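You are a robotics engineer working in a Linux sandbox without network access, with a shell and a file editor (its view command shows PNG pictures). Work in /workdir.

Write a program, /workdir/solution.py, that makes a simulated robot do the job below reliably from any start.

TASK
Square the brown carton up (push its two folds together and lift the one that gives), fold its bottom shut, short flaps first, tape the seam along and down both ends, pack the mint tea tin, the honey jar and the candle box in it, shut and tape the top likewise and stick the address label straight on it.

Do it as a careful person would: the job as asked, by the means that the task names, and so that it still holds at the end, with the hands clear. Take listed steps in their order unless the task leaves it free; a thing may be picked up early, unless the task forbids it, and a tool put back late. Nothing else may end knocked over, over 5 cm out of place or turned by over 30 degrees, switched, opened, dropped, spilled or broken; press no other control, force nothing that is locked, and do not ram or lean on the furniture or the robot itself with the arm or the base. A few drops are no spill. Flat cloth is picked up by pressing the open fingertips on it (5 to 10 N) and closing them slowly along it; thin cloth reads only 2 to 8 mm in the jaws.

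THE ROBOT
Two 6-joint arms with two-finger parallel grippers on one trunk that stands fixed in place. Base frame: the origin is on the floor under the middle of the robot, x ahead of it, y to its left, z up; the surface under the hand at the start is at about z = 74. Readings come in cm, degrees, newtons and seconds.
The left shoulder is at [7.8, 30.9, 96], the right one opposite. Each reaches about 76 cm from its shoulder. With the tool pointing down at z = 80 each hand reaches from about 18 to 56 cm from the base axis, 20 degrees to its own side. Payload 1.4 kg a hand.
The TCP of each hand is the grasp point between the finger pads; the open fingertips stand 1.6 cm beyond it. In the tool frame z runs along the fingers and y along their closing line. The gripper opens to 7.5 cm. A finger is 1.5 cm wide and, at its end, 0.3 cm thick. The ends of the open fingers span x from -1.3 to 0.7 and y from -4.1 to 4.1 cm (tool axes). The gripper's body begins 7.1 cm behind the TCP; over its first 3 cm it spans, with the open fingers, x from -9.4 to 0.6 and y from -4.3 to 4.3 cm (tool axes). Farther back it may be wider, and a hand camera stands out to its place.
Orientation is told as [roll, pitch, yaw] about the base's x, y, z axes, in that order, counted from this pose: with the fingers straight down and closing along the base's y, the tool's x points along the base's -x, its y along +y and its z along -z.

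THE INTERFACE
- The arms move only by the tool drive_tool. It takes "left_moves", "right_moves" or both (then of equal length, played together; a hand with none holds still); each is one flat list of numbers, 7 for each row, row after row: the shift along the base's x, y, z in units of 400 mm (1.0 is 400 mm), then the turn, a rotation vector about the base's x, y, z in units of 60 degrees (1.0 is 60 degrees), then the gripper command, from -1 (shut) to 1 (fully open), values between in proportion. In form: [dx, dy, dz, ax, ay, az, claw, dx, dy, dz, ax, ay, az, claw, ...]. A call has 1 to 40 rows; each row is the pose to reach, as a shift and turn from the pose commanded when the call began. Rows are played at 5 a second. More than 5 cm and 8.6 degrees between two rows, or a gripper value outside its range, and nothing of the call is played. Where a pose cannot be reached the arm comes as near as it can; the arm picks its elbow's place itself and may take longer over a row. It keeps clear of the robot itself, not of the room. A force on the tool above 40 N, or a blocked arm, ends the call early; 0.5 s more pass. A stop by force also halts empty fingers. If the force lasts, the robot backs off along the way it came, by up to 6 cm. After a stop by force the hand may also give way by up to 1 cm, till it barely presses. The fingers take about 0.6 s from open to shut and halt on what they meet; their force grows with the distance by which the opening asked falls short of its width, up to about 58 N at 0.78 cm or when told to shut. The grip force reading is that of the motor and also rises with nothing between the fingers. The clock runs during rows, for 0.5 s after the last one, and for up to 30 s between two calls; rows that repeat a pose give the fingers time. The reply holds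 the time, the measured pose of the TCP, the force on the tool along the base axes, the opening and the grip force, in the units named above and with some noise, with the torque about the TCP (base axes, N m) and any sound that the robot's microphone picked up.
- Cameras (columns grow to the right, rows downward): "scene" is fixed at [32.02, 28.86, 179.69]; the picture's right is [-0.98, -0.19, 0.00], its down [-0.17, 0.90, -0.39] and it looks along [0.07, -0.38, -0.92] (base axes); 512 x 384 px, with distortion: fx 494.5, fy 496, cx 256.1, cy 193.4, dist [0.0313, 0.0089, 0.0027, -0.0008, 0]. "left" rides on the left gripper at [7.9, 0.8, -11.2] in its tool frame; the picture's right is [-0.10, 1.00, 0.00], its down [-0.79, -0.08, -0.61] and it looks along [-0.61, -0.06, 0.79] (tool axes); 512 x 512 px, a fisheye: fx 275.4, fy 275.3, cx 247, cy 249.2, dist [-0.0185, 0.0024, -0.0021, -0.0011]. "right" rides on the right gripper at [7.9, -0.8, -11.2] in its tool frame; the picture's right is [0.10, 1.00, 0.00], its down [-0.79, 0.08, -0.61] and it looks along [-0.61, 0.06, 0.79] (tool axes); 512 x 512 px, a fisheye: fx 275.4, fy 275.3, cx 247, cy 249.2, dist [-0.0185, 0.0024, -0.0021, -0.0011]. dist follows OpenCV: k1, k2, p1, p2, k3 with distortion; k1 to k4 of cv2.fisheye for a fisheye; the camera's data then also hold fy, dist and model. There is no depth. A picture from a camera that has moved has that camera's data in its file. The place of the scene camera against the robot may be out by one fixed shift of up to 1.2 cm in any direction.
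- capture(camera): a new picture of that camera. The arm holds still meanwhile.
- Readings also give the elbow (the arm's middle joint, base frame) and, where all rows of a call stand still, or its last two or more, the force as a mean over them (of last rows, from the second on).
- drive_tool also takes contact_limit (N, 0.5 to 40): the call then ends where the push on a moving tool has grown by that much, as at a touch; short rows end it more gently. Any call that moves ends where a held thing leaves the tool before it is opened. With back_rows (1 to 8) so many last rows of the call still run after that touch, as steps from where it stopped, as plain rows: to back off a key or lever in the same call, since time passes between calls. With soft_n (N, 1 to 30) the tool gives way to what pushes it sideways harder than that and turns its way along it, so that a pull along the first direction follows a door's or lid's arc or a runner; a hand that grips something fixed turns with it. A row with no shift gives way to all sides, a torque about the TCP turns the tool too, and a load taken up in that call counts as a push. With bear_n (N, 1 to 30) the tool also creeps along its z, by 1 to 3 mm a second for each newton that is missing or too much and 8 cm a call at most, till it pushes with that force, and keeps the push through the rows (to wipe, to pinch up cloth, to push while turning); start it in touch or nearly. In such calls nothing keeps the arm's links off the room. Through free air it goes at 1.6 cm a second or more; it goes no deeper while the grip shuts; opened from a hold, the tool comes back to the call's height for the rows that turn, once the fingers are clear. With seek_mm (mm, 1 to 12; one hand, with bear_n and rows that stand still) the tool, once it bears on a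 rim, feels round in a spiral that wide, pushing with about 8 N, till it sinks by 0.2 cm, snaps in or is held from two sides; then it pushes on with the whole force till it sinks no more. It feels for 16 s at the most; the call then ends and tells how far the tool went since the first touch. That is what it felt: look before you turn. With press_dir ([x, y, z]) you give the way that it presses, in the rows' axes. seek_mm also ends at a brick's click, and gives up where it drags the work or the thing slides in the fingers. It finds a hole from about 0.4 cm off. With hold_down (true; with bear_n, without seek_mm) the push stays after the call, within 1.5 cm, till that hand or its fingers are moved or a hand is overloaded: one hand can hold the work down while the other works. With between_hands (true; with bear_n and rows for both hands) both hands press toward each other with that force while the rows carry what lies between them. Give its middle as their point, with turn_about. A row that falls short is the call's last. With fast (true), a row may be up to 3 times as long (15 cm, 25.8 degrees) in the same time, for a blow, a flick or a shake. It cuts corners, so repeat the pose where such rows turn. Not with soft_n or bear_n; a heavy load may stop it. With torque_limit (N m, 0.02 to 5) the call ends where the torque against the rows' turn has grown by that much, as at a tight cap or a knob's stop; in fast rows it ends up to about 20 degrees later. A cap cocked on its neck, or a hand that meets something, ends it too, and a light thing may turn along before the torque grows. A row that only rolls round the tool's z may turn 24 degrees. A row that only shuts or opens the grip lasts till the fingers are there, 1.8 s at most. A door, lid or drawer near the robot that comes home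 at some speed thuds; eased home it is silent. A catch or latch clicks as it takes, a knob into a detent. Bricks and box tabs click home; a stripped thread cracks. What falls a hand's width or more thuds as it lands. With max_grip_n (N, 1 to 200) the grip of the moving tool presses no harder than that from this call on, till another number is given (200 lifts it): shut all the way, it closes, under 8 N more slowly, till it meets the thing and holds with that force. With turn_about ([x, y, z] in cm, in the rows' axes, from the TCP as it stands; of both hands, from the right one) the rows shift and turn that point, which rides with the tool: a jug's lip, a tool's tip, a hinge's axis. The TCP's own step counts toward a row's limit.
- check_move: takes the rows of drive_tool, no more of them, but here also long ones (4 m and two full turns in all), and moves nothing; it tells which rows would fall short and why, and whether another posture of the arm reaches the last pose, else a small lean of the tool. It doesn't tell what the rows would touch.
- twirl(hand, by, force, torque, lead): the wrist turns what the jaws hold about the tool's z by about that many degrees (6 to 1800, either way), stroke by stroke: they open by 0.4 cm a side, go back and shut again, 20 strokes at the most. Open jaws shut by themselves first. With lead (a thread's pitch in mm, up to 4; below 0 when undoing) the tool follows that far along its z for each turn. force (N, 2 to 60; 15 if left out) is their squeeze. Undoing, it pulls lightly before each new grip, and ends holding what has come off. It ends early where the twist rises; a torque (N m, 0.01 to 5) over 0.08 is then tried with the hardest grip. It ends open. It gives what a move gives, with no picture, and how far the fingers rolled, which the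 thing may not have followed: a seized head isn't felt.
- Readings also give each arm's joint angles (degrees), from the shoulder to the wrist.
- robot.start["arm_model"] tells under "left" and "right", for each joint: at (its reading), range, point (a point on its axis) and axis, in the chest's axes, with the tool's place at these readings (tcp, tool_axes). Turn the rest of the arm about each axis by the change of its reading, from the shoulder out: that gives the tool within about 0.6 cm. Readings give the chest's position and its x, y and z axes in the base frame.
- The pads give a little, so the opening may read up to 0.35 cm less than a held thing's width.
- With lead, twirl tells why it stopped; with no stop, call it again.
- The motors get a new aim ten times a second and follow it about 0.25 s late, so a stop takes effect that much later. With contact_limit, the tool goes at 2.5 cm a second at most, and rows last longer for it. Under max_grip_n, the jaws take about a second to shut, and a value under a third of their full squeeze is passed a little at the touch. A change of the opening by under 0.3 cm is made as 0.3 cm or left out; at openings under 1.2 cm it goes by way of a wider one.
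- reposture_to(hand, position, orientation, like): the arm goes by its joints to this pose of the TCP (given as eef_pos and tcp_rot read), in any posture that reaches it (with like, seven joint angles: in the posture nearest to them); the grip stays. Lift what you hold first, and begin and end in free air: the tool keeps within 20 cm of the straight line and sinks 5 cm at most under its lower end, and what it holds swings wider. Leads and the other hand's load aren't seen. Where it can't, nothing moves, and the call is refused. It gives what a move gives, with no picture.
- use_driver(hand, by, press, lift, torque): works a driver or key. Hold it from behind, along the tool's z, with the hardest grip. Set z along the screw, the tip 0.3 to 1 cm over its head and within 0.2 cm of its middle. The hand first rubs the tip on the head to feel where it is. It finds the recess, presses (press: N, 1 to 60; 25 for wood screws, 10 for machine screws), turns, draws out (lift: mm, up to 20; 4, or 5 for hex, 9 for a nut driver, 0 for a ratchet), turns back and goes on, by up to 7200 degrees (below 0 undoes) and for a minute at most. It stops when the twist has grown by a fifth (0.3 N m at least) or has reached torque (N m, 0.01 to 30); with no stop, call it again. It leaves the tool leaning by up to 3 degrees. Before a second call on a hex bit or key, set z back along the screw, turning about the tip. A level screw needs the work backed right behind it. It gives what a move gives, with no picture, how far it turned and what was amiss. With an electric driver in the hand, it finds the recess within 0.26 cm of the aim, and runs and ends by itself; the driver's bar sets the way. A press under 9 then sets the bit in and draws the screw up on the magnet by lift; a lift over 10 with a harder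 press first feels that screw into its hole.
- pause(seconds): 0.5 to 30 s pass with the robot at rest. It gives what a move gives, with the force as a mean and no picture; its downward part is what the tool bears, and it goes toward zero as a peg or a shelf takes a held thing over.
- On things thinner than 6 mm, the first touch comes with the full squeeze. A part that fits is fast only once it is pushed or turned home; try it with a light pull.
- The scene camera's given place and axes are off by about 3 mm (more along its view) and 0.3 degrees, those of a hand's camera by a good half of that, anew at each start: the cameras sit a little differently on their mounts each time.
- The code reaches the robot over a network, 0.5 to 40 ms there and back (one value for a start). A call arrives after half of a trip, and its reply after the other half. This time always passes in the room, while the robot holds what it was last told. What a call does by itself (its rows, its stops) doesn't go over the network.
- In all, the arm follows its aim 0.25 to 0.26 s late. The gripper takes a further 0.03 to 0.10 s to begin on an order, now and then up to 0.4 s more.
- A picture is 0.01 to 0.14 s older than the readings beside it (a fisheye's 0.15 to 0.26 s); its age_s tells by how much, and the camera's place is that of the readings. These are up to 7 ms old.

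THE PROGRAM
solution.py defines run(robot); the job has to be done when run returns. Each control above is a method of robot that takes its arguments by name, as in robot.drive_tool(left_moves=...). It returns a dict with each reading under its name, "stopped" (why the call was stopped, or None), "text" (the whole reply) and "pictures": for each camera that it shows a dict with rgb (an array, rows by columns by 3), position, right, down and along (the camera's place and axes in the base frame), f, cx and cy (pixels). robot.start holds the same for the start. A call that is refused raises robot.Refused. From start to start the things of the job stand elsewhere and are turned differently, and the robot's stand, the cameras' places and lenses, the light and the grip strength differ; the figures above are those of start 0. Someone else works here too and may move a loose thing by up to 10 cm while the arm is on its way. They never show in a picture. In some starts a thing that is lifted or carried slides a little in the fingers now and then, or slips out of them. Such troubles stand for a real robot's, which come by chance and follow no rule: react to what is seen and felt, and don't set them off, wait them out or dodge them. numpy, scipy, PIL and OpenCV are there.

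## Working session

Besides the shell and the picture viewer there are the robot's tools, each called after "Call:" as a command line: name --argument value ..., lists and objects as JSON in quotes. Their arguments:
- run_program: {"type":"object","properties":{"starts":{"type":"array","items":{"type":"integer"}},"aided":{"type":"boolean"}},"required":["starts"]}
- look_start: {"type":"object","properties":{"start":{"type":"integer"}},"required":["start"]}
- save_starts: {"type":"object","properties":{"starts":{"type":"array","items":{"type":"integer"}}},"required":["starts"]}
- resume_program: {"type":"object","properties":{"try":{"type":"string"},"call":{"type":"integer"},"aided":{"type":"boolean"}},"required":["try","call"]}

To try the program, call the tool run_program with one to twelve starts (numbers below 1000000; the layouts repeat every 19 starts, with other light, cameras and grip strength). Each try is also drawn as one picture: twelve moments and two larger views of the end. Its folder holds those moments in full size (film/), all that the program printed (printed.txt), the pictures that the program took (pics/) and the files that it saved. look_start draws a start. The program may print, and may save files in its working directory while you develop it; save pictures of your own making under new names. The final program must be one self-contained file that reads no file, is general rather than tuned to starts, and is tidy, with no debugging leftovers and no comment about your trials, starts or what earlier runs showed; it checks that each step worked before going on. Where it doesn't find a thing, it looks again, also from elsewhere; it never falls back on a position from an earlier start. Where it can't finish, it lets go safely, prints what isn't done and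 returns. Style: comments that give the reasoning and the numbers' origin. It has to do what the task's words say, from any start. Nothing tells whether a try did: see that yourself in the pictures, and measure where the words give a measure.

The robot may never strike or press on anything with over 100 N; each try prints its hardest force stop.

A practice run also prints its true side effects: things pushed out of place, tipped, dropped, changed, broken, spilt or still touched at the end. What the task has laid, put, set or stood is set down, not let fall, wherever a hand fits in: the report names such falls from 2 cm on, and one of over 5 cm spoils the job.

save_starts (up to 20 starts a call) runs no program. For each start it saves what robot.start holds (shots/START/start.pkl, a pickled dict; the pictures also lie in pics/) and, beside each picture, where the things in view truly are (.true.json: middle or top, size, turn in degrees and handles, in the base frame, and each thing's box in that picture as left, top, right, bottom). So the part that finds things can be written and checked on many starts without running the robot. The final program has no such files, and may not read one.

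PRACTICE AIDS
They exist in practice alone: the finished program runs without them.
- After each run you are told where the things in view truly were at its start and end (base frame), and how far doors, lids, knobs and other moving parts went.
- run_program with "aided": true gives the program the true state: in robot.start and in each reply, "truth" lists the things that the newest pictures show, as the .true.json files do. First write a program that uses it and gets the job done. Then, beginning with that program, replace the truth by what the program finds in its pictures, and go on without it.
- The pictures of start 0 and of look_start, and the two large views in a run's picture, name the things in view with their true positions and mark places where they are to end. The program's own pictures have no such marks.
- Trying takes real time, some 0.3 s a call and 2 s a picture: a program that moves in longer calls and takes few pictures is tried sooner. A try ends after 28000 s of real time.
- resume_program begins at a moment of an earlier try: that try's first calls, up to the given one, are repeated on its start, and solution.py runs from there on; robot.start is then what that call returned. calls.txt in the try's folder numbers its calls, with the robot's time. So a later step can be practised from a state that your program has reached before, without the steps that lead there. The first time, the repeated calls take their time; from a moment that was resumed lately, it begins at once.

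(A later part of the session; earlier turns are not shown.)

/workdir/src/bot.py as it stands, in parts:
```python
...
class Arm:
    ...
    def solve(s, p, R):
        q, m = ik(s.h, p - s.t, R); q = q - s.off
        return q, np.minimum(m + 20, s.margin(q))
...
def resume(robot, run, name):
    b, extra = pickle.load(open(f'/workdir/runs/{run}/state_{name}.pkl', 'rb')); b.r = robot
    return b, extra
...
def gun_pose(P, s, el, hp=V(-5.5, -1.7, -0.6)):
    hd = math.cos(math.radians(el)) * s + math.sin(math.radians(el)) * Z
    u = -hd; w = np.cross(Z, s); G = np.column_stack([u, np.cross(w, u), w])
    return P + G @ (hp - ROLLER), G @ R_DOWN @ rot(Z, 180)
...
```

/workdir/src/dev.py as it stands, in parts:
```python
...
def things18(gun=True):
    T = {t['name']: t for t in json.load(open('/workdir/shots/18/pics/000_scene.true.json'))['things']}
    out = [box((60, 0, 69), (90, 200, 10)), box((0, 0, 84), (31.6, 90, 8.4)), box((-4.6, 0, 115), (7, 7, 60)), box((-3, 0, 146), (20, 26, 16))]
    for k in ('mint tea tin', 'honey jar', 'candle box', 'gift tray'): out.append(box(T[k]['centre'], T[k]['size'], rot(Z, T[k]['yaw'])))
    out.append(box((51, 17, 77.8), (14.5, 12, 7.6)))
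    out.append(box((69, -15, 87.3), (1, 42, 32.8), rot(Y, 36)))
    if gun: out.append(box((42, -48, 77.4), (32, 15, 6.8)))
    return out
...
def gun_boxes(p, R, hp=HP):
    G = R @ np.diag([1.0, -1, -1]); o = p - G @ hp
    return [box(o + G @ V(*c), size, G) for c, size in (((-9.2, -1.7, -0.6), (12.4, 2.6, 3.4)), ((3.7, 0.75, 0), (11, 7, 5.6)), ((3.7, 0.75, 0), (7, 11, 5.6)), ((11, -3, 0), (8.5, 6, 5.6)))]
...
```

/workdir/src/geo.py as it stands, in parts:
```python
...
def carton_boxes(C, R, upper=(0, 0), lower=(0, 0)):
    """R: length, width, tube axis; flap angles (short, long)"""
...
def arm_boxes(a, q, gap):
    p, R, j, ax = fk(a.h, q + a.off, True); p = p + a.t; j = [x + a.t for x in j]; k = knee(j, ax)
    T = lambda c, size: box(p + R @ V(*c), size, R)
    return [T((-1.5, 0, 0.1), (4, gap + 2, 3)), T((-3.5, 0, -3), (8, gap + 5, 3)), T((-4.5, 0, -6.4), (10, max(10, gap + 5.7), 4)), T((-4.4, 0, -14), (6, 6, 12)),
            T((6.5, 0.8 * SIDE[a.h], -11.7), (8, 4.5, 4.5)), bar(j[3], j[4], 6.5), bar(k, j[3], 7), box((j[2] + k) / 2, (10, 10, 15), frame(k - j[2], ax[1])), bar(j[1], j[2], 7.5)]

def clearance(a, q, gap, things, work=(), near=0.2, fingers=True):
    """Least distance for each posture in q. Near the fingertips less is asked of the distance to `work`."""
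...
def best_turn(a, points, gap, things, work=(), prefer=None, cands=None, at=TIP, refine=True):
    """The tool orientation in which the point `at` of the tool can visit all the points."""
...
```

```bash
cd /workdir && cat > t.py <<'E'
import sys; sys.path.insert(0,'/workdir/src')
from dev import *
b,e=resume(None,'038_start18','top'); T=things18(False); T=[T[0],T[1],T[2],T[3]]; a=b.arm['right']; l=b.arm['left']
for a_ in (a,l): a_.off[:]=0; a_.t[:]=0
for top in (91.3,84.2):
 print('top',top)
 for cx in (32,36,40,44):
  for cy in (-14,-19,-24):
   row=[]
   for yaw in (-70,-60,-50,-40):
    C=V(cx,cy,top-4.95); ex=rot(Z,yaw)@X; ey=np.cross(Z,ex); Rc=np.column_stack([ex,ey,Z]); K=carton_boxes(C,Rc,(90,90))
    O=[]; ms=[]
    for u,z,el in ((15,0,120),(12.6,0,120),(11,6.5,100),(3,6.3,85),(-4,6.3,65),(-10,6.3,50),(-14.5,6.8,38),(-14.3,3.5,38),(-12.6,0,38),(-12.6,0,54),(-16,2,58)):
        p,R=gun_pose(C+ex*u+Z*z,-ex,el); q,m=a.solve(p,R); ms.append((m,clearance(a,q,2.2,T)[0]))
        if u<-5: O+=arm_boxes(a,q,2.2)+gun_boxes(p,R)
    s,R,m,c=best_turn(l,[C+ex*0+ey*1.5+Z*5.3],0,T+O,K,refine=False)
    row.append('%4d %4.1f|%3d %4.1f'%(min(m for m,c in ms),min(c for m,c in ms),m,c))
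   print(cx,cy,'   '.join(row))
E
time python3 t.py
```

```text
top 91.3
32 -14   16  3.1| 34 -2.3     20 -0.4| 11 -0.1     18 -3.0| 38  2.4     14 -1.6| 27  2.1
32 -19   16  3.1| 34 -2.2     16 -0.3|  7  0.6     12 -1.0| 23  2.4      7 -0.4| 29  2.1
32 -24   14  3.1| 38 -1.8     10  0.3| 16  0.8      6  2.6| 28  1.6      0  0.7| 30  2.3
36 -14   22  5.7| 12 -2.8     26  3.3| 39 -1.3     21  0.7| 19  1.5     14  0.9| 23  2.5
36 -19   23  6.1| 32 -3.0     20  3.3| 13 -0.7     14  1.6| 32  1.6      5  3.6| 33  2.3
36 -24   18  6.4| 36 -2.9     14  4.0| 13 -0.1      6  5.2| 12  1.6     -1  4.0| 14  2.3
40 -14   28  6.8| 35 -3.1     27  6.2| 26 -2.1     23  4.3| 13  0.7     14  4.0| 13  2.1
40 -19   28  7.4| 19 -3.4     23  6.9| 41 -1.4     15  5.3|  6  1.5      5  6.2| 16  2.3
40 -24   23  8.5| 29 -4.0     16  7.2| 19 -1.0      6  6.5|  7  0.8     -1  6.2| 25  1.3
44 -14   33  7.3| 34 -3.8     28  7.4| 25 -2.9     25  7.8| 12 -0.6     15  7.5| 13  2.3
44 -19   29  7.5| 21 -4.4     25  8.8| 39 -2.7     17  8.7| 16  0.6      6  8.0| 23  1.3
44 -24   26  8.8| 12 -4.1     19  9.8|  6 -1.7      8  8.7| 12  0.6      0  8.0|  2  1.3
top 84.2
32 -14    5 -1.3| 52 -0.7      9 -1.3| 51  0.4      3 -3.0| 27  2.1     -2 -1.6| 40  2.1
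32 -19    8 -1.3| 33 -0.8      3 -1.3| 17  0.8     -2 -1.3| 19  2.0     -9 -1.3| 20  2.1
32 -24    2 -1.3| 38 -1.2     -3 -1.3| 24  0.8     -9 -1.3| 13  2.4    -17 -1.3| 38  2.3
36 -14    8  0.9| 50 -0.5      9 -0.9| 49  0.4      2 -1.3| 13  1.9     -4 -1.3| 49  2.3
36 -19    9  0.9| 34 -1.7      3 -0.9| 42  0.0     -3 -1.3| 16  2.4    -10 -1.3| 16  2.1
36 -24    3  0.9| 35 -2.1     -3 -0.9| 13  0.0    -10 -1.3| 23  1.6    -21 -1.3| 25  2.3
40 -14   12  4.0| 38 -0.4     10  2.5| 43 -0.8      3  1.1| 18  1.1     -4  0.2| 14  2.5
40 -19   10  4.0| 25 -2.4      3  2.5| 41 -1.3     -3  1.1| 16  1.5    -11  0.2| 27  2.3
40 -24    4  4.0| 23 -2.8     -2  2.5|  6 -0.8    -10  1.1|  1  1.6    -22  0.2|  4  2.3
44 -14   16  4.0| 34 -1.2     11  4.0| 24 -2.2      3  4.0| 46 -0.2     -3  3.0| 24  2.3
44 -19   12  4.0| 12 -3.3      5  4.0| 28 -1.7     -2  4.0| 16  0.6    -10  3.0|  5  2.3
44 -24    6  4.0| 25 -3.8      0  4.0| 27 -1.6     -8  4.0| 15  0.6    -19  3.0| 11  1.3
real	0m17.935s
user	0m17.821s
sys	0m0.259s
```

```bash
cd /workdir && cat > t.py <<'E'
import sys; sys.path.insert(0,'/workdir/src')
from dev import *
b,e=resume(None,'038_start18','top'); T=things18(False); T=[T[0],T[1],T[2],T[3]]; a=b.arm['right']; l=b.arm['left']
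for a_ in (a,l): a_.off[:]=0; a_.t[:]=0
for top in (91.3,84.2):
 print('top',top)
 for cx,cy in ((34,-14),(34,-22),(40,-14),(40,-22)):
  for E in (0,15,28):
   row=[]
   for yaw in (-100,-90,-80,-70,-60,-50):
    C=V(cx,cy,top-4.95); ex=rot(Z,yaw)@X; ey=np.cross(Z,ex); Rc=np.column_stack([ex,ey,Z]); K=carton_boxes(C,Rc,(90,90))
    O=[]; ms=[]
    for u,z,el in ((15,0,120),(12.6,0,120),(11,6.5,100),(3,6.3,85),(-4,6.3,65),(-10,6.3,40),(-14.5,6.8,E),(-14.3,3.5,E),(-12.6,0,E)):
        p,R=gun_pose(C+ex*u+Z*z,-ex,el); q,m=a.solve(p,R); ms.append((m,clearance(a,q,2.2,T)[0]))
        if u<-11: O+=arm_boxes(a,q,2.2)+gun_boxes(p,R)
    s,R,m,c=best_turn(l,[C+ex*-2+ey*0+Z*5.3],0,T+O,K,refine=False)
    row.append('%3d %4.1f|%3d %4.1f'%(min(m for m,c in ms),min(c for m,c in ms),m,c))
   print(cx,cy,'%2d'%E,'  '.join(row))
E
time python3 t.py
```

```text
top 91.3
34 -14  0   1  2.4| 42  2.2    6 -2.6| 47  2.1   12 -2.7| 63  2.3   15 -2.8| 50  1.5    6 -3.5| 33  1.7   -3 -5.3| 21  3.4
34 -14 15   1  4.0| 39  2.5    6  3.4| 65  1.0   13  3.4| 52  0.2   16  1.8| 54  0.9   14 -0.6| 43  0.6    7 -4.4| 21  2.0
34 -14 28   1  4.0| 46  0.9    6  6.6| 63 -0.0   14  5.0| 64  0.7   18  3.7| 28  0.8   21  0.3| 43  0.5   17 -2.8| 27  2.1
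34 -22  0   7  2.1| 19  1.6   10 -2.7| 33  2.1    9 -2.7| 25  2.7    1 -2.8| 29  2.2   -8 -3.5| 47  2.0  -19 -4.6| 49  2.4
34 -22 15   8  4.0| 35  0.6   11  3.4| 15  0.8   14  3.4| 39  2.0   10  2.5| 46  1.5    3 -1.0| 42  1.7   -3 -2.6| 16  2.9
34 -22 28   8  4.0| 32 -0.8   12  6.6| 53 -0.2   15  5.4| 48  1.0   18  3.9| 50  0.4   14  0.3| 47  0.6   10 -0.4| 16  2.6
40 -14  0 -20  0.6| 18  2.2   14  1.8| 38  2.4   19 -2.7| 66  2.1   16 -2.7| 65  2.4    6 -2.8| 37  2.0   -4 -3.5| 42  2.1
40 -14 15  -8  6.0| 18  2.2   14  5.3| 47  2.1   19  3.4| 65  1.3   22  3.4| 55  1.8   14  3.1| 61  1.4    6  1.1| 50  1.6
40 -14 28   5  8.2| 39  0.6   14  9.2| 47  1.0   21  7.4| 64  0.7   26  6.5| 54  1.7   22  5.1| 46  0.5   16  2.7| 27  0.9
40 -22  0  13  7.1| 32  1.5   17  1.4| 15  2.2   12 -2.7| 22  2.5    2 -2.7| 24  2.5   -8 -2.8| 33  2.0  -21 -3.5| 41  2.4
40 -22 15  13  8.2| 31 -0.1   18  5.1| 24  1.3   19  3.4| 41  1.3   11  3.4| 35  1.5    3  3.1| 33  1.6   -5  1.6| 12  2.3
40 -22 28  13  8.2| 18 -1.9   19  8.1| 41 -0.6   24  7.9| 41  0.3   19  7.2| 45  0.8   15  5.7| 33 -0.1   10  4.0| 22  2.0
top 84.2
34 -14  0 -14  0.1| 52  2.3   -3 -4.2| 53  2.1    2 -7.0| 55  3.7    7 -7.0| 29  2.7   -2 -7.0| 58  3.1  -13 -7.0| 19  4.8
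34 -14 15 -14  0.5| 53  2.2   -3 -3.5| 54  2.0    2 -3.7| 48  2.0    7 -3.7| 62  1.5    2 -4.6| 33  1.9   -7 -4.9| 21  2.8
34 -14 28 -14  0.5| 39  1.5   -3  1.1| 69  0.8    2  1.0| 48  1.1    7 -1.9| 29  1.3    6 -2.6| 60  1.5   -2 -2.8| 40  2.1
34 -22  0   0  0.5| 20  1.3    3 -4.2| 31  2.2    1 -7.0| 24  2.2   -8 -7.0| 18  3.1  -19 -7.0| 37  2.9  -32 -8.0| 37  3.2
34 -22 15   0  0.5| 30  0.5    3 -3.7| 24  1.5    5 -3.7| 28  2.1   -3 -3.7| 34  2.2  -13 -4.6| 24  2.3  -25 -5.7| 37  2.8
34 -22 28   0  0.5| 27 -0.0    3  1.1| 31  0.5    7  1.0| 34  1.2    1 -1.9| 38  1.2   -7 -2.6| 35  2.3  -17 -2.6| 37  2.2
40 -14  0 -20 -4.2| 13  3.7    2  0.0| 18  3.4    6 -4.3| 44  2.7    9 -7.0| 19  3.4   -2 -7.0| 37  2.2  -15 -7.0| 30  2.3
40 -14 15  -5  4.0| 39  2.3    2  1.6| 18  2.2    6 -3.5| 59  2.1   12 -3.7| 19  2.2    2 -3.7| 48  2.2   -9 -3.8| 34  2.9
40 -14 28  -5  4.0| 36  1.2    2  3.5| 43  2.0    6  1.2| 57  1.6   12  1.1| 45  2.1    6  0.5| 34  1.5   -2 -0.5| 45  1.9
40 -22  0   2  3.6| 29  0.6    6  0.7| 30  1.9    4 -4.3| 28  2.1   -7 -7.0| 23  2.1  -20 -7.0| 18  2.1  -35 -7.0| 18  2.1
40 -22 15   2  4.0| 29  0.1    6  1.2| 25  1.3    7 -3.7|  9  1.8   -2 -3.7| 22  2.0  -13 -3.7| 18  2.1  -27 -3.8| 18  2.1
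40 -22 28   2  4.0| 24 -0.8    6  3.2| 24  0.5   11  1.1| 36  1.0    2  1.1| 40  0.8   -6  0.5| 30  1.3  -18 -0.5| 18  2.1
real	0m17.424s
user	0m17.151s
sys	0m0.393s
```

```bash
cd /workdir && ls && wc -l src/*.py && cat solution.py && cat src/kin.py
```

```text
cal.py
dry.py
fitm.py
last.sh
mont.py
over.py
pics
runs
shots
solution.py
src
start0
t.py
v
zoom.py
   29 src/base0.py
  155 src/bot.py
   46 src/cam.py
  149 src/dev.py
   22 src/exp.py
  139 src/geo.py
   70 src/kin.py
   70 src/kin_old.py
  680 total
import sys; sys.path.insert(0, '/workdir/src')
def run(robot):
    import exp, time, contextlib, traceback
    t = time.time()
    with open('out.txt', 'w', buffering=1) as f, contextlib.redirect_stdout(f):
        try: exp.run(robot)
        except Exception: traceback.print_exc(file=f); sys.stderr.write('EXC\n')
    print('wall', round(time.time() - t))
import math
import numpy as np
from scipy.spatial.transform import Rotation as Rot

R_DOWN = np.diag([-1.0, 1.0, -1.0])
def V(*a): return np.array(a, float)
def rpy(r, p, y):
    return Rot.from_euler('xyz', [r, p, y], degrees=True).as_matrix() @ R_DOWN
def to_rpy(R):
    return Rot.from_matrix(R @ R_DOWN.T).as_euler('xyz', degrees=True)
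def unit(v):
    v = np.asarray(v, float); return v / np.linalg.norm(v)
def rot(axis, deg):
    x, y, z = unit(axis); a = math.radians(deg); c, s = math.cos(a), math.sin(a); C = 1 - c
    return np.array([[c + x*x*C, x*y*C - z*s, x*z*C + y*s], [y*x*C + z*s, c + y*y*C, y*z*C - x*s], [z*x*C - y*s, z*y*C + x*s, c + z*z*C]])
def rotvec(R): return Rot.from_matrix(R).as_rotvec(degrees=True)
def from_rotvec(w): return Rot.from_rotvec(w, degrees=True).as_matrix()
def frame(z, x):
    z = unit(z); x = np.asarray(x, float); x = unit(x - z * (x @ z))
    return np.column_stack([x, np.cross(z, x), z])
X, Y, Z = np.eye(3)
SIDE = {'left': 1, 'right': -1}
L1, L2, BEND, L3 = 26.4, 25.22, 13.76, 7.41
WRIST = V(-4.395, 0, -16.6)
QMIN = V(-148, -88, 2, -88, 2, -118); QMAX = V(173, 118, 175, 88, 178, 118)

def turns(axis, a):
    """Rotation matrices about one of the base axes (0, 1, 2) for an array of angles in radians."""
    R = np.zeros(np.shape(a) + (3, 3)); i, j = (axis + 1) % 3, (axis + 2) % 3
    R[..., axis, axis] = 1; R[..., i, i] = R[..., j, j] = np.cos(a); R[..., j, i] = np.sin(a); R[..., i, j] = -np.sin(a)
    return R

def fk(h, q, full=False):
    s = SIDE[h]; q = np.radians(q)
    A = turns(2, -s * q[..., 0]); e, n = A[..., 0], A[..., 1]
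    d = lambda a: e * np.sin(a)[..., None] + Z * np.cos(a)[..., None]
    base = V(6, 30 * s, 96) + 0 * e; p2 = base + 2 * e
    p3 = p2 + L1 * d(q[..., 1]); p4 = p3 + L2 * d(q[..., 1] + q[..., 2] - math.radians(BEND))
    a = q[..., 1:4].sum(-1); w = p4 + L3 * d(a)
    B = A @ turns(1, a)
    R = B @ turns(0, -s * (q[..., 4] - np.pi / 2)) @ turns(2, -s * q[..., 5])
    p = w - R @ WRIST
    if full:
        return p, R, [base, p2, p3, p4, w, w], [-s * Z, n, n, n, -s * B[..., 0], -s * R[..., 2]]
    return p, R

def ik(h, p, R):
    """joint angles and the margin to the nearest limit (negative: out of reach)"""
    s = SIDE[h]; dot = lambda u, v: (u * v).sum(-1)
    b = p + R @ WRIST - V(6, 30 * s, 96)
    az = np.arctan2(b[..., 1], b[..., 0]); A = turns(2, az); e, n = A[..., 0], A[..., 1]
    z = R[..., 2]; a = (np.arctan2(dot(z, e), z[..., 2]) + 0.5) % (2 * np.pi) - 0.5
    q5 = np.pi / 2 + s * np.arcsin(np.clip(dot(z, n), -1, 1))
    a5 = (A @ turns(1, a))[..., 0]
    q6 = s * np.arctan2(dot(a5, R[..., 1]), dot(a5, R[..., 0]))
    r = np.hypot(b[..., 0], b[..., 1]) - 2 - L3 * np.sin(a); hh = b[..., 2] - L3 * np.cos(a)
    D = np.hypot(r, hh); el = np.arccos(np.clip((D * D - L1 * L1 - L2 * L2) / (2 * L1 * L2), -1, 1))
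    q2 = np.arctan2(r, hh) - np.arctan2(L2 * np.sin(el), L1 + L2 * np.cos(el)); q3 = el + math.radians(BEND)
    q = np.degrees(np.stack([-s * az, q2, q3, a - q2 - q3, q5, q6], -1))
    return q, np.minimum(np.minimum(q - QMIN, QMAX - q).min(-1), (L1 + L2 - 0.6 - D) * 5)

def jac(h, q):
    p, R, pts, ax = fk(h, q, True)
    return np.array([np.r_[np.cross(a, p - c), a] for c, a in zip(pts, ax)]).T

def grav(h, q):
    p, R, pts, ax = fk(h, q, True)
    e = np.cross(ax[1], Z)
    ms = [(1.2, (pts[1] + pts[2]) / 2), (1.0, (pts[2] + pts[3]) / 2), (0.45, pts[3]), (0.35, pts[4]), (0.75, pts[4] + R @ V(0.5, 0, 6))]
    return sum(m * 0.098 * ((c - pts[1]) @ e) for m, c in ms)
```

```bash
cd /workdir && cat src/bot.py && cat src/geo.py
```

```text
import math, pickle, time
import numpy as np
from kin import *
from cam import Cam
np.set_printoptions(precision=2, suppress=True, linewidth=200)
HANDS = ('left', 'right')
KP = V(80, 80, 80, 10, 10, 10)
class Unreachable(Exception): pass
class Stopped(Exception): pass

class Arm:
    def __init__(s, h, reply):
        s.h = h; s.off = np.zeros(6); s.t = np.zeros(3); s.bias = V(0, 0, -0.2, 0, 0, 0)
        s.read(reply); s.sync(); s.g = s.gap; s.load = None
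    def read(s, r):
        s.rp, s.rR = V(*r[s.h + '_eef_pos']), rpy(*r[s.h + '_tcp_rot'])
        s.q = (ik(s.h, s.rp, s.rR)[0] + np.delete(r[s.h + '_joint angles'], 2)) / 2
        s.gap, s.squeeze, s.force = r[s.h + '_finger_gap'], r[s.h + '_grasp_force'], V(*r[s.h + '_force'])
    def sync(s):
        s.cmd = (s.rp, s.rR); s.aim = s.q.copy(); s.dirs = np.zeros(6)
    def pose_of(s, q):
        p, R = fk(s.h, q + s.off); return p + s.t, R
    def solve(s, p, R):
        q, m = ik(s.h, p - s.t, R); q = q - s.off
        return q, np.minimum(m + 20, s.margin(q))
    def margin(s, q):
        return np.minimum(np.minimum(q - QMIN, QMAX - q).min(-1) - 1.5, q[..., 2] + min(0, s.off[2]) - 34)
    @property
    def pose(s): return s.pose_of(s.q)
    @property
    def goal(s): return s.pose_of(s.aim)
    def give(s, q, F):
        J = jac(s.h, q + s.off); J[:3] /= 100
        return np.degrees(J.T @ np.r_[F, np.zeros(6 - len(F))] / KP)
    def carry(s, q):
        if getattr(s, 'load', None) is None: return 0
        w, c = s.load
        return s.give(q, np.r_[Z * w, np.cross(s.pose_of(q)[1] @ c / 100, Z * w)])
    def friction(s, q): return V(0.3, 0.3 + 0.11 * abs(grav(s.h, q)), 0.8, 0.68, 0.78, 0.62)

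def interp(a, b, step=3.0, rstep=6.0, n=None):
    (p0, R0), (p1, R1) = a, b
    w = rotvec(R1 @ R0.T)
    n = n or max(1, math.ceil(max(np.linalg.norm(p1 - p0) / step, np.linalg.norm(w) / rstep)))
    return [(p0 + (p1 - p0) * i / n, from_rotvec(w * i / n) @ R0) for i in range(1, n + 1)]

class Bot:
    def __init__(s, robot):
        s.r = robot; s.last = robot.start; s.n = 0; s.log = []; s.pics = []
        s.arm = {h: Arm(h, robot.start) for h in HANDS}
        s.truth = {t['name']: t for t in robot.start.get('truth', [])}
    def __getstate__(s):
        d = dict(s.__dict__); d['r'] = None; d['log'] = []; d['pics'] = []; d['last'] = {k: v for k, v in s.last.items() if k != 'pictures'}; return d
    def capture(s, cam):
        r = s.r.capture(camera=cam); s.n += 1
        s.truth = {t['name'].replace('brown carton ', ''): t for t in r.get('truth', [])}
        c = Cam(r['pictures'][cam])
        if cam in HANDS:
            a = s.arm[cam]; p, R = a.pose
            c.mount = (a.rR.T @ (c.p - a.rp), a.rR.T @ c.R); c.q = a.q.copy(); c.gap = a.gap
            c.p, c.R = p + R @ c.mount[0], R @ c.mount[1]
        c.name = cam; c.n = s.n; c.truth = s.truth; c.hands = {h: (s.arm[h].pose, s.arm[h].gap, s.arm[h].q + s.arm[h].off) for h in HANDS}
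        s.pics.append(c)
        return c
    def play(s, rows, tag='', **kw):
        """rows: {hand: [(q, gap)]} in reading joint angles"""
        n = max(len(v) for v in rows.values()); cmds = {}
        for h, v in rows.items():
            a = s.arm[h]; v = v + v[-1:] * (n - len(v)); out = []; prev = a.aim; dirs = a.dirs.copy()
            for q, g, F in v:
                d = q - prev
                dirs = np.clip(dirs + d / 0.1, -1, 1)
                lead = dirs * a.friction(q) + a.bias + (0 if F is None else a.give(q, F)) + a.carry(q)
                out.append((fk(h, np.clip(q + lead, QMIN + 0.3, QMAX - 0.3)), g, q, dirs)); prev = q
            cmds[h] = out
        # split steps that the friction lead made too long
        seq = []; prev = {h: s.arm[h].cmd for h in rows}
        for i in range(n):
            k = max(len(interp(prev[h], cmds[h][i][0], 4.9, 8.4)) for h in rows)
            sub = {h: interp(prev[h], cmds[h][i][0], n=k) for h in rows}
            seq += [{h: (sub[h][j],) + cmds[h][i][1:] for h in rows} for j in range(k)]
            prev = {h: cmds[h][i][0] for h in rows}
        for i in range(0, len(seq), 40):
            part = seq[i:i + 40]; args = {}
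            for h in rows:
                p0, R0 = s.arm[h].cmd
                args[h + '_moves'] = [float(x) for r in part for x in np.r_[(r[h][0][0] - p0) / 40, rotvec(r[h][0][1] @ R0.T) / 60, np.clip(r[h][1] / 3.75 - 1, -1, 1)]]
            s.last = s.r.drive_tool(**args, **kw); s.n += 1
            s.truth = {t['name'].replace('brown carton ', ''): t for t in s.last.get('truth', [])}
            for h in HANDS: s.arm[h].read(s.last)
            for h in rows:
                a = s.arm[h]; a.cmd, a.g, a.aim, a.dirs = part[-1][h]
                (p, R), (pg, Rg) = a.pose, a.goal
                s.log.append((h, a.q.copy(), ik(h, *a.cmd)[0], a.force, V(*s.last[h + '_torque'])))
                f = lambda v, d=1: ' '.join(f'{x:.{d}f}' for x in v)
                print(f"[{s.n}] {tag} {h[0]} {f(pg)} e {f(p - pg)} r {f(rotvec(R @ Rg.T), 0)} F {f(a.force, 0)}" + (f" gap {a.gap}" if abs(a.gap - a.g) > 0.15 else ''))
            extra = [l for l in s.last['text'].split('\n') if not l.startswith(('clock', 'left_', 'right_', 'chest', 'left joints', 'right joints'))]
            if extra or s.last['stopped']: print('   !!', s.last['stopped'], extra)
            if s.last['stopped'] or any('out of reach' in l for l in extra):
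                for h in rows: s.arm[h].sync()
                raise Stopped(s.last['stopped'] or 'out of reach')
    def rows(s, h, poses, g=None, F=None):
        a = s.arm[h]; out = []
        for i, (p, R) in enumerate(poses):
            q, m = a.solve(p, R)
            if m < 0: raise Unreachable(f'{h} cannot reach {p} {to_rpy(R)} q={q}')
            out.append((q, a.g if g is None else g, F))
        return out
    def through(s, h, poses, g=None, step=3.0, rstep=6.0, start=None, F=None):
        prev = start or s.arm[h].goal; out = []
        for p in poses: out += interp(prev, p, step, rstep); prev = p
        return s.rows(h, out, g, F)
    def swing(s, h, p, R, g=None):
        a = s.arm[h]; q1 = s.rows(h, [(V(*p), R)])[0][0]; q0 = a.aim
        ps = [fk(h, q0 + (q1 - q0) * t) for t in np.linspace(0, 1, 11)]
        n = max(len(interp(u, v, 0.4, 0.75)) for u, v in zip(ps, ps[1:]))
        return [(q0 + (q1 - q0) * i / n, a.g if g is None else g, None) for i in range(1, n + 1)]
    def go(s, h, p=None, R=None, g=None, step=3.0, rstep=6.0, hold=0, **kw):
        p0, R0 = s.arm[h].goal
        v = s.through(h, [(p0 if p is None else V(*p), R0 if R is None else R)], g, step, rstep)
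        s.play({h: v + v[-1:] * hold}, **kw)
    def jgo(s, h, p, R, g=None, hold=0, **kw):
        v = s.swing(h, p, R, g); s.play({h: v + v[-1:] * hold}, **kw)
    def angles(s):
        sh = lambda k: ''.join(w[0].upper() if w == 'back' else w[0] for w in k.split()[:2])
        T = s.truth; out = [f"{sh(k)}={t['now']:.0f}" for k, t in sorted(T.items(), key=lambda k: k[0].split()[1:]) if 'now' in t and 'flap' in k and abs(t['now']) > 1.5]
        for k in ('left wall', 'right wall', 'back wall'):
            if k in T: s.th = T[k]['now'] if k[0] != 'b' else 180 - T[k]['now']; out.append(f'th={s.th:.0f}'); break
        if 'brown carton' in T: t = T['brown carton']; out += [t['centre'], t['yaw'], t['tilt']]
        print('    ', *out)
    def mark(s, name, **extra):
        pickle.dump((s, extra), open(f'state_{name}.pkl', 'wb')); print('MARK', name, 'call', s.n)
    def save(s): pickle.dump(s.pics, open('pics.pkl', 'wb')); pickle.dump(s.log, open('log.pkl', 'wb'))
def resume(robot, run, name):
    b, extra = pickle.load(open(f'/workdir/runs/{run}/state_{name}.pkl', 'rb')); b.r = robot
    return b, extra
def dev18(b):
    b.arm['right'].off = V(0.13, -1.08, 0.48, 10.61, -2.74, -1.46); b.arm['right'].t = V(3.95, -0.9, -1.1)
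    b.arm['left'].off = V(0.09, -0.03, 1.58, 1.1, 1.2, -3.2); b.arm['left'].t = V(0.77, -0.74, 0.46)
def tip(p, R, off=(-0.3, 0, 1.6)): return V(*p) - R @ V(*off), R
ROLLER = V(14.15, -5.05, 0)
def gun_pose(P, s, el, hp=V(-5.5, -1.7, -0.6)):
    hd = math.cos(math.radians(el)) * s + math.sin(math.radians(el)) * Z
    u = -hd; w = np.cross(Z, s); G = np.column_stack([u, np.cross(w, u), w])
    return P + G @ (hp - ROLLER), G @ R_DOWN @ rot(Z, 180)
def look_pose(b, h, eye, target, rolls=range(0, 360, 15), down=12):
    Rc = np.column_stack([[-0.1 * SIDE[h], 1, 0], [-0.79, -0.08 * SIDE[h], -0.61], [-0.61, -0.06 * SIDE[h], 0.79]]); u, _, vt = np.linalg.svd(Rc); Rc = u @ vt
    Rc = Rc @ rot(X, down)
    best = (-1e9,)
    for r in rolls:
        R = frame(V(*target) - V(*eye), Z + 0.01 * X) @ rot(Z, r) @ Rc.T; p = V(*eye) - R @ V(7.9, 0.8 * SIDE[h], -11.2)
        m = b.arm[h].solve(p, R)[1]
        low = min((p + R @ c)[2] for c in (V(0, 0, 2), V(-9.5, 5, -4.3), V(-9.5, -5, -4.3)))
        if low > 81 and m > best[0]: best = (m, p, R)
    return best[1:]
from kin import *
TABLE = 74.0
TIP = V(-0.3, 0, 1.6)
LEN, WID, HGT, FLAP, CARD = 22.4, 15.4, 9.6, 7.5, 0.35

def box(c, size, R=np.eye(3)):
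    return V(*c), np.asarray(R, float), V(*size) / 2
def bar(a, b, width):
    return box((a + b) / 2, (width, width, np.linalg.norm(b - a) + width / 2), frame(b - a, V(0.01, 0.02, 1)))
def box_distance(P, boxes):
    d = np.full(P.shape[:-1], 99.0, np.float32); P = P.astype(np.float32)
    for c, R, h in boxes:
        o = np.abs(P @ R.astype(np.float32) - (c @ R).astype(np.float32)) - h.astype(np.float32)
        m = np.maximum(np.maximum(o[..., 0], o[..., 1]), o[..., 2]); o = np.maximum(o, 0)
        d = np.minimum(d, np.where(m > 0, np.sqrt(np.einsum('...i,...i', o, o)), m))
    return d

def hand_balls(h, gap):
    """(x, y, z, radius) in the tool frame"""
    out = []; g = gap / 2
    for back in (0, 1, 2, 3.2, 4.5, 5.9):
        thick, wide = 0.3 + 0.39 * back, 1.1 + 1.45 * back
        out += [(x, s * (g + thick), 1.6 - back, 0) for x in np.linspace(0.3, 0.3 - wide, 2 + int(back * 0.5)) for s in (-1, 1)]
        r, ys = (0.9 * thick, [0]) if gap < 1 else (thick / 2, [-g - thick / 2, g + thick / 2])
        out += [(x, y, 1.6 - back, r) for x in np.linspace(0.3 - r, 0.3 - wide + 1.8 * r, 3) for y in ys if back]
    w = max(5.0, g + 2.85)
    out += [(x, y, z, 0.8) for x in np.linspace(-8.7, -0.3, 5) for z, u in ((-5.3, w - 0.8), (-7.5, 3.5)) for y in np.linspace(-u, u, 5)]
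    out += [(-4.4, 0, z, 3.0) for z in (-10, -12.5, -15, -17.5)]
    out += [(8.3, 0.8 * SIDE[h], -11.7, 2.6), (4.5, 0, -12.5, 1.5), (1.5, 0, -12, 1.5)]
    return np.array(out)

def carton_boxes(C, R, upper=(0, 0), lower=(0, 0)):
    """R: length, width, tube axis; flap angles (short, long)"""
    out = []
    for k, (half, span) in enumerate(((LEN / 2, WID), (WID / 2, LEN))):
        for s in (-1, 1):
            n, t, u = s * R[:, k], R[:, 1 - k], R[:, 2]
            out.append(box(C + n * half, (CARD, span + CARD, HGT), np.column_stack([n, t, u])))
            for e, ang in ((1, upper[k]), (-1, lower[k])):
                a = math.radians(ang); d = e * u * math.cos(a) - n * math.sin(a)
                out.append(box(C + n * half + e * u * HGT / 2 + d * FLAP / 2, (CARD, span, FLAP), np.column_stack([np.cross(t, d), t, d])))
    return out

def knee(j, ax):
    d = j[3] - j[2]; c, s = math.cos(math.radians(BEND)), math.sin(math.radians(BEND))
    return j[3] - (d * c + np.cross(ax[1], d) * s) * c

def arm_boxes(a, q, gap):
    p, R, j, ax = fk(a.h, q + a.off, True); p = p + a.t; j = [x + a.t for x in j]; k = knee(j, ax)
    T = lambda c, size: box(p + R @ V(*c), size, R)
    return [T((-1.5, 0, 0.1), (4, gap + 2, 3)), T((-3.5, 0, -3), (8, gap + 5, 3)), T((-4.5, 0, -6.4), (10, max(10, gap + 5.7), 4)), T((-4.4, 0, -14), (6, 6, 12)),
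            T((6.5, 0.8 * SIDE[a.h], -11.7), (8, 4.5, 4.5)), bar(j[3], j[4], 6.5), bar(k, j[3], 7), box((j[2] + k) / 2, (10, 10, 15), frame(k - j[2], ax[1])), bar(j[1], j[2], 7.5)]

def clearance(a, q, gap, things, work=(), near=0.2, fingers=True):
    """Least distance for each posture in q. Near the fingertips less is asked of the distance to `work`."""
    q = np.atleast_2d(q); p, R, j, ax = fk(a.h, q + a.off, True); k = knee(j, ax)
    B = hand_balls(a.h, gap)
    if getattr(a, 'held', None) is not None: B = np.vstack([B, a.held])
    P = p[:, None] + B[:, :3] @ R.transpose(0, 2, 1)
    L = np.stack([j[3] * t + j[4] * (1 - t) for t in (0.4, 1)] + [k * t + j[3] * (1 - t) for t in (0.17, 0.34, 0.5, 0.67, 0.84)] + [j[1] * t + j[2] * (1 - t) for t in (0.2, 0.4, 0.6)] + [j[2], k], 1)
    P = np.concatenate([P, L], 1) + a.t; r = np.r_[B[:, 3], np.full(L.shape[1] - 2, 4.2), 6, 6]
    d = box_distance(P, things) - r
    if len(work):
        far = np.hypot(np.hypot(B[:, 0] - TIP[0], np.abs(B[:, 1]) - gap / 2), B[:, 2] - TIP[2]); far = np.r_[far, np.full(L.shape[1], 30)]
        w = box_distance(P, work) - r + 0.3 * (far < 3)
        d = np.minimum(d, np.where(far < 1.5, 9, w * np.maximum(1, 10 / np.maximum(far, 1))))
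    return d.min(1)

GRID = np.array([rot(Z, az) @ rot(Y, -lean) @ rot(Z, roll - az) @ R_DOWN for lean in range(0, 100, 10)
                 for az in np.arange(0, 360, 360 / max(1, round(30 * math.sin(math.radians(lean))))) for roll in range(0, 360, 15)])

def best_turn(a, points, gap, things, work=(), prefer=None, cands=None, at=TIP, refine=True):
    """The tool orientation in which the point `at` of the tool can visit all the points."""
    points = np.array(points)
    def score(Rs, keep):
        q, m = a.solve(points[None] - (Rs @ at)[:, None], Rs[:, None]); m = m.min(1)
        s = np.minimum(m / 6, 2) + (0 if prefer is None else prefer(Rs)); s[m < 1] = -99
        ok = np.argsort(-s)[:keep]; ok = ok[s[ok] > -99]
        if not len(ok): return -99, None, 0, 0
        each = lambda v, i: v[i] if len(v) and isinstance(v[0], list) else v
        c = np.min([clearance(a, q[ok, i], gap, each(things, i), each(work, i)) for i in range(len(points))], 0)
        tot = s[ok] + 3 * np.minimum(c, 2); i = tot.argmax()
        return tot[i], Rs[ok[i]], m[ok[i]], c[i]
    best = score(GRID if cands is None else np.array(cands), 900)
    if best[1] is not None and cands is None and refine:
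        rng = np.random.default_rng(0)
        for sd in (5, 2.5): best = max(best, score(from_rotvec(rng.normal(0, sd, (80, 3))) @ best[1], 80), key=lambda b: b[0])
    return best

def joint_line(h, q0, q1, step=2.5, rstep=5.0):
    p, R = fk(h, q0 + np.linspace(0, 1, 9)[:, None] * (q1 - q0))
    ang = np.degrees(np.arccos(np.clip((np.einsum('nij,nij->n', R[1:], R[:-1]) - 1) / 2, -1, 1)))
    n = max(1, math.ceil(8 * max(np.linalg.norm(np.diff(p, axis=0), axis=1).max() / step, ang.max() / rstep)))
    return q0 + np.arange(1, n + 1)[:, None] / n * (q1 - q0)

def find_path(a, q0, q1, gap, things, want=2.0):
    ends = clearance(a, np.array([q0, q1]), gap, things)
    def free(u, v):
        Q = joint_line(a.h, u, v, 1.5, 4); p = fk(a.h, Q)[0]
        need = np.minimum.reduce([np.full(len(Q), want)] + [e - 0.25 + 0.15 * np.linalg.norm(p - fk(a.h, x)[0], axis=1) for e, x in zip(ends, (q0, q1))])
        return (clearance(a, Q, gap, things) >= need).all()
    if free(q0, q1): return [q1]
    rng = np.random.default_rng(1); first, last = [], []
    for i in range(400):
        t = rng.choice([0, 1, rng.random()]); p, R = fk(a.h, q0 + (q1 - q0) * t); spread = 1 + i / 40
        v, m = ik(a.h, p + rng.normal(0, 3, 3) * spread + Z * rng.uniform(3, 12) - R[:, 2] * rng.uniform(0, 8), from_rotvec(rng.normal(0, 6 * spread, 3)) @ R)
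        if m < 0 or a.margin(v) < 3 or v[4] < 12 or v[4] > 168 or clearance(a, v, gap, things)[0] < want: continue
        f, l = free(q0, v), free(v, q1)
        if f and l: return [v, q1]
        if f:
            for u in last[-6:]:
                if free(v, u): return [v, u, q1]
            first.append(v)
        if l:
            for u in first[-6:]:
                if free(u, v): return [u, v, q1]
            last.append(v)
    return None

def track(a, points, gap, things, work=(), prefer=None, at=TIP, stiff=1.0, cands=GRID):
    """One tool orientation for each point, changing smoothly (shortest path over a grid of orientations)."""
    each = lambda v, i: v[i] if len(v) and isinstance(v[0], list) else v
    layers = []
    for i, P in enumerate(points):
        q, m = a.solve(P - cands @ at, cands); ok = np.flatnonzero(m > 1)
        if not len(ok): return None, 0, 0
        q, m = q[ok], m[ok]; c = clearance(a, q, gap, each(things, i), each(work, i))
        loss = np.maximum(2 - m / 6, 0) ** 2 + 9 * np.maximum(2 - c, 0) ** 2 - (0 if prefer is None else prefer(cands[ok]))
        keep = np.argsort(loss)[:700]; ok, q, m, c, loss = ok[keep], q[keep], m[keep], c[keep], loss[keep]; back = None
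        if layers:
            _, q0, _, _, l0, _ = layers[-1]
            step = l0[None] + stiff * ((q * q).sum(1)[:, None] + (q0 * q0).sum(1)[None] - 2 * q @ q0.T) / 900
            back = step.argmin(1); loss = loss + step.min(1)
        layers.append((ok, q, m, c, loss, back))
    k = layers[-1][4].argmin(); out = []
    for ok, q, m, c, loss, back in layers[::-1]:
        out.append((cands[ok[k]], m[k], c[k])); k = None if back is None else back[k]
    Rs, ms, cs = zip(*out[::-1])
    return list(Rs), min(ms), min(cs)
```

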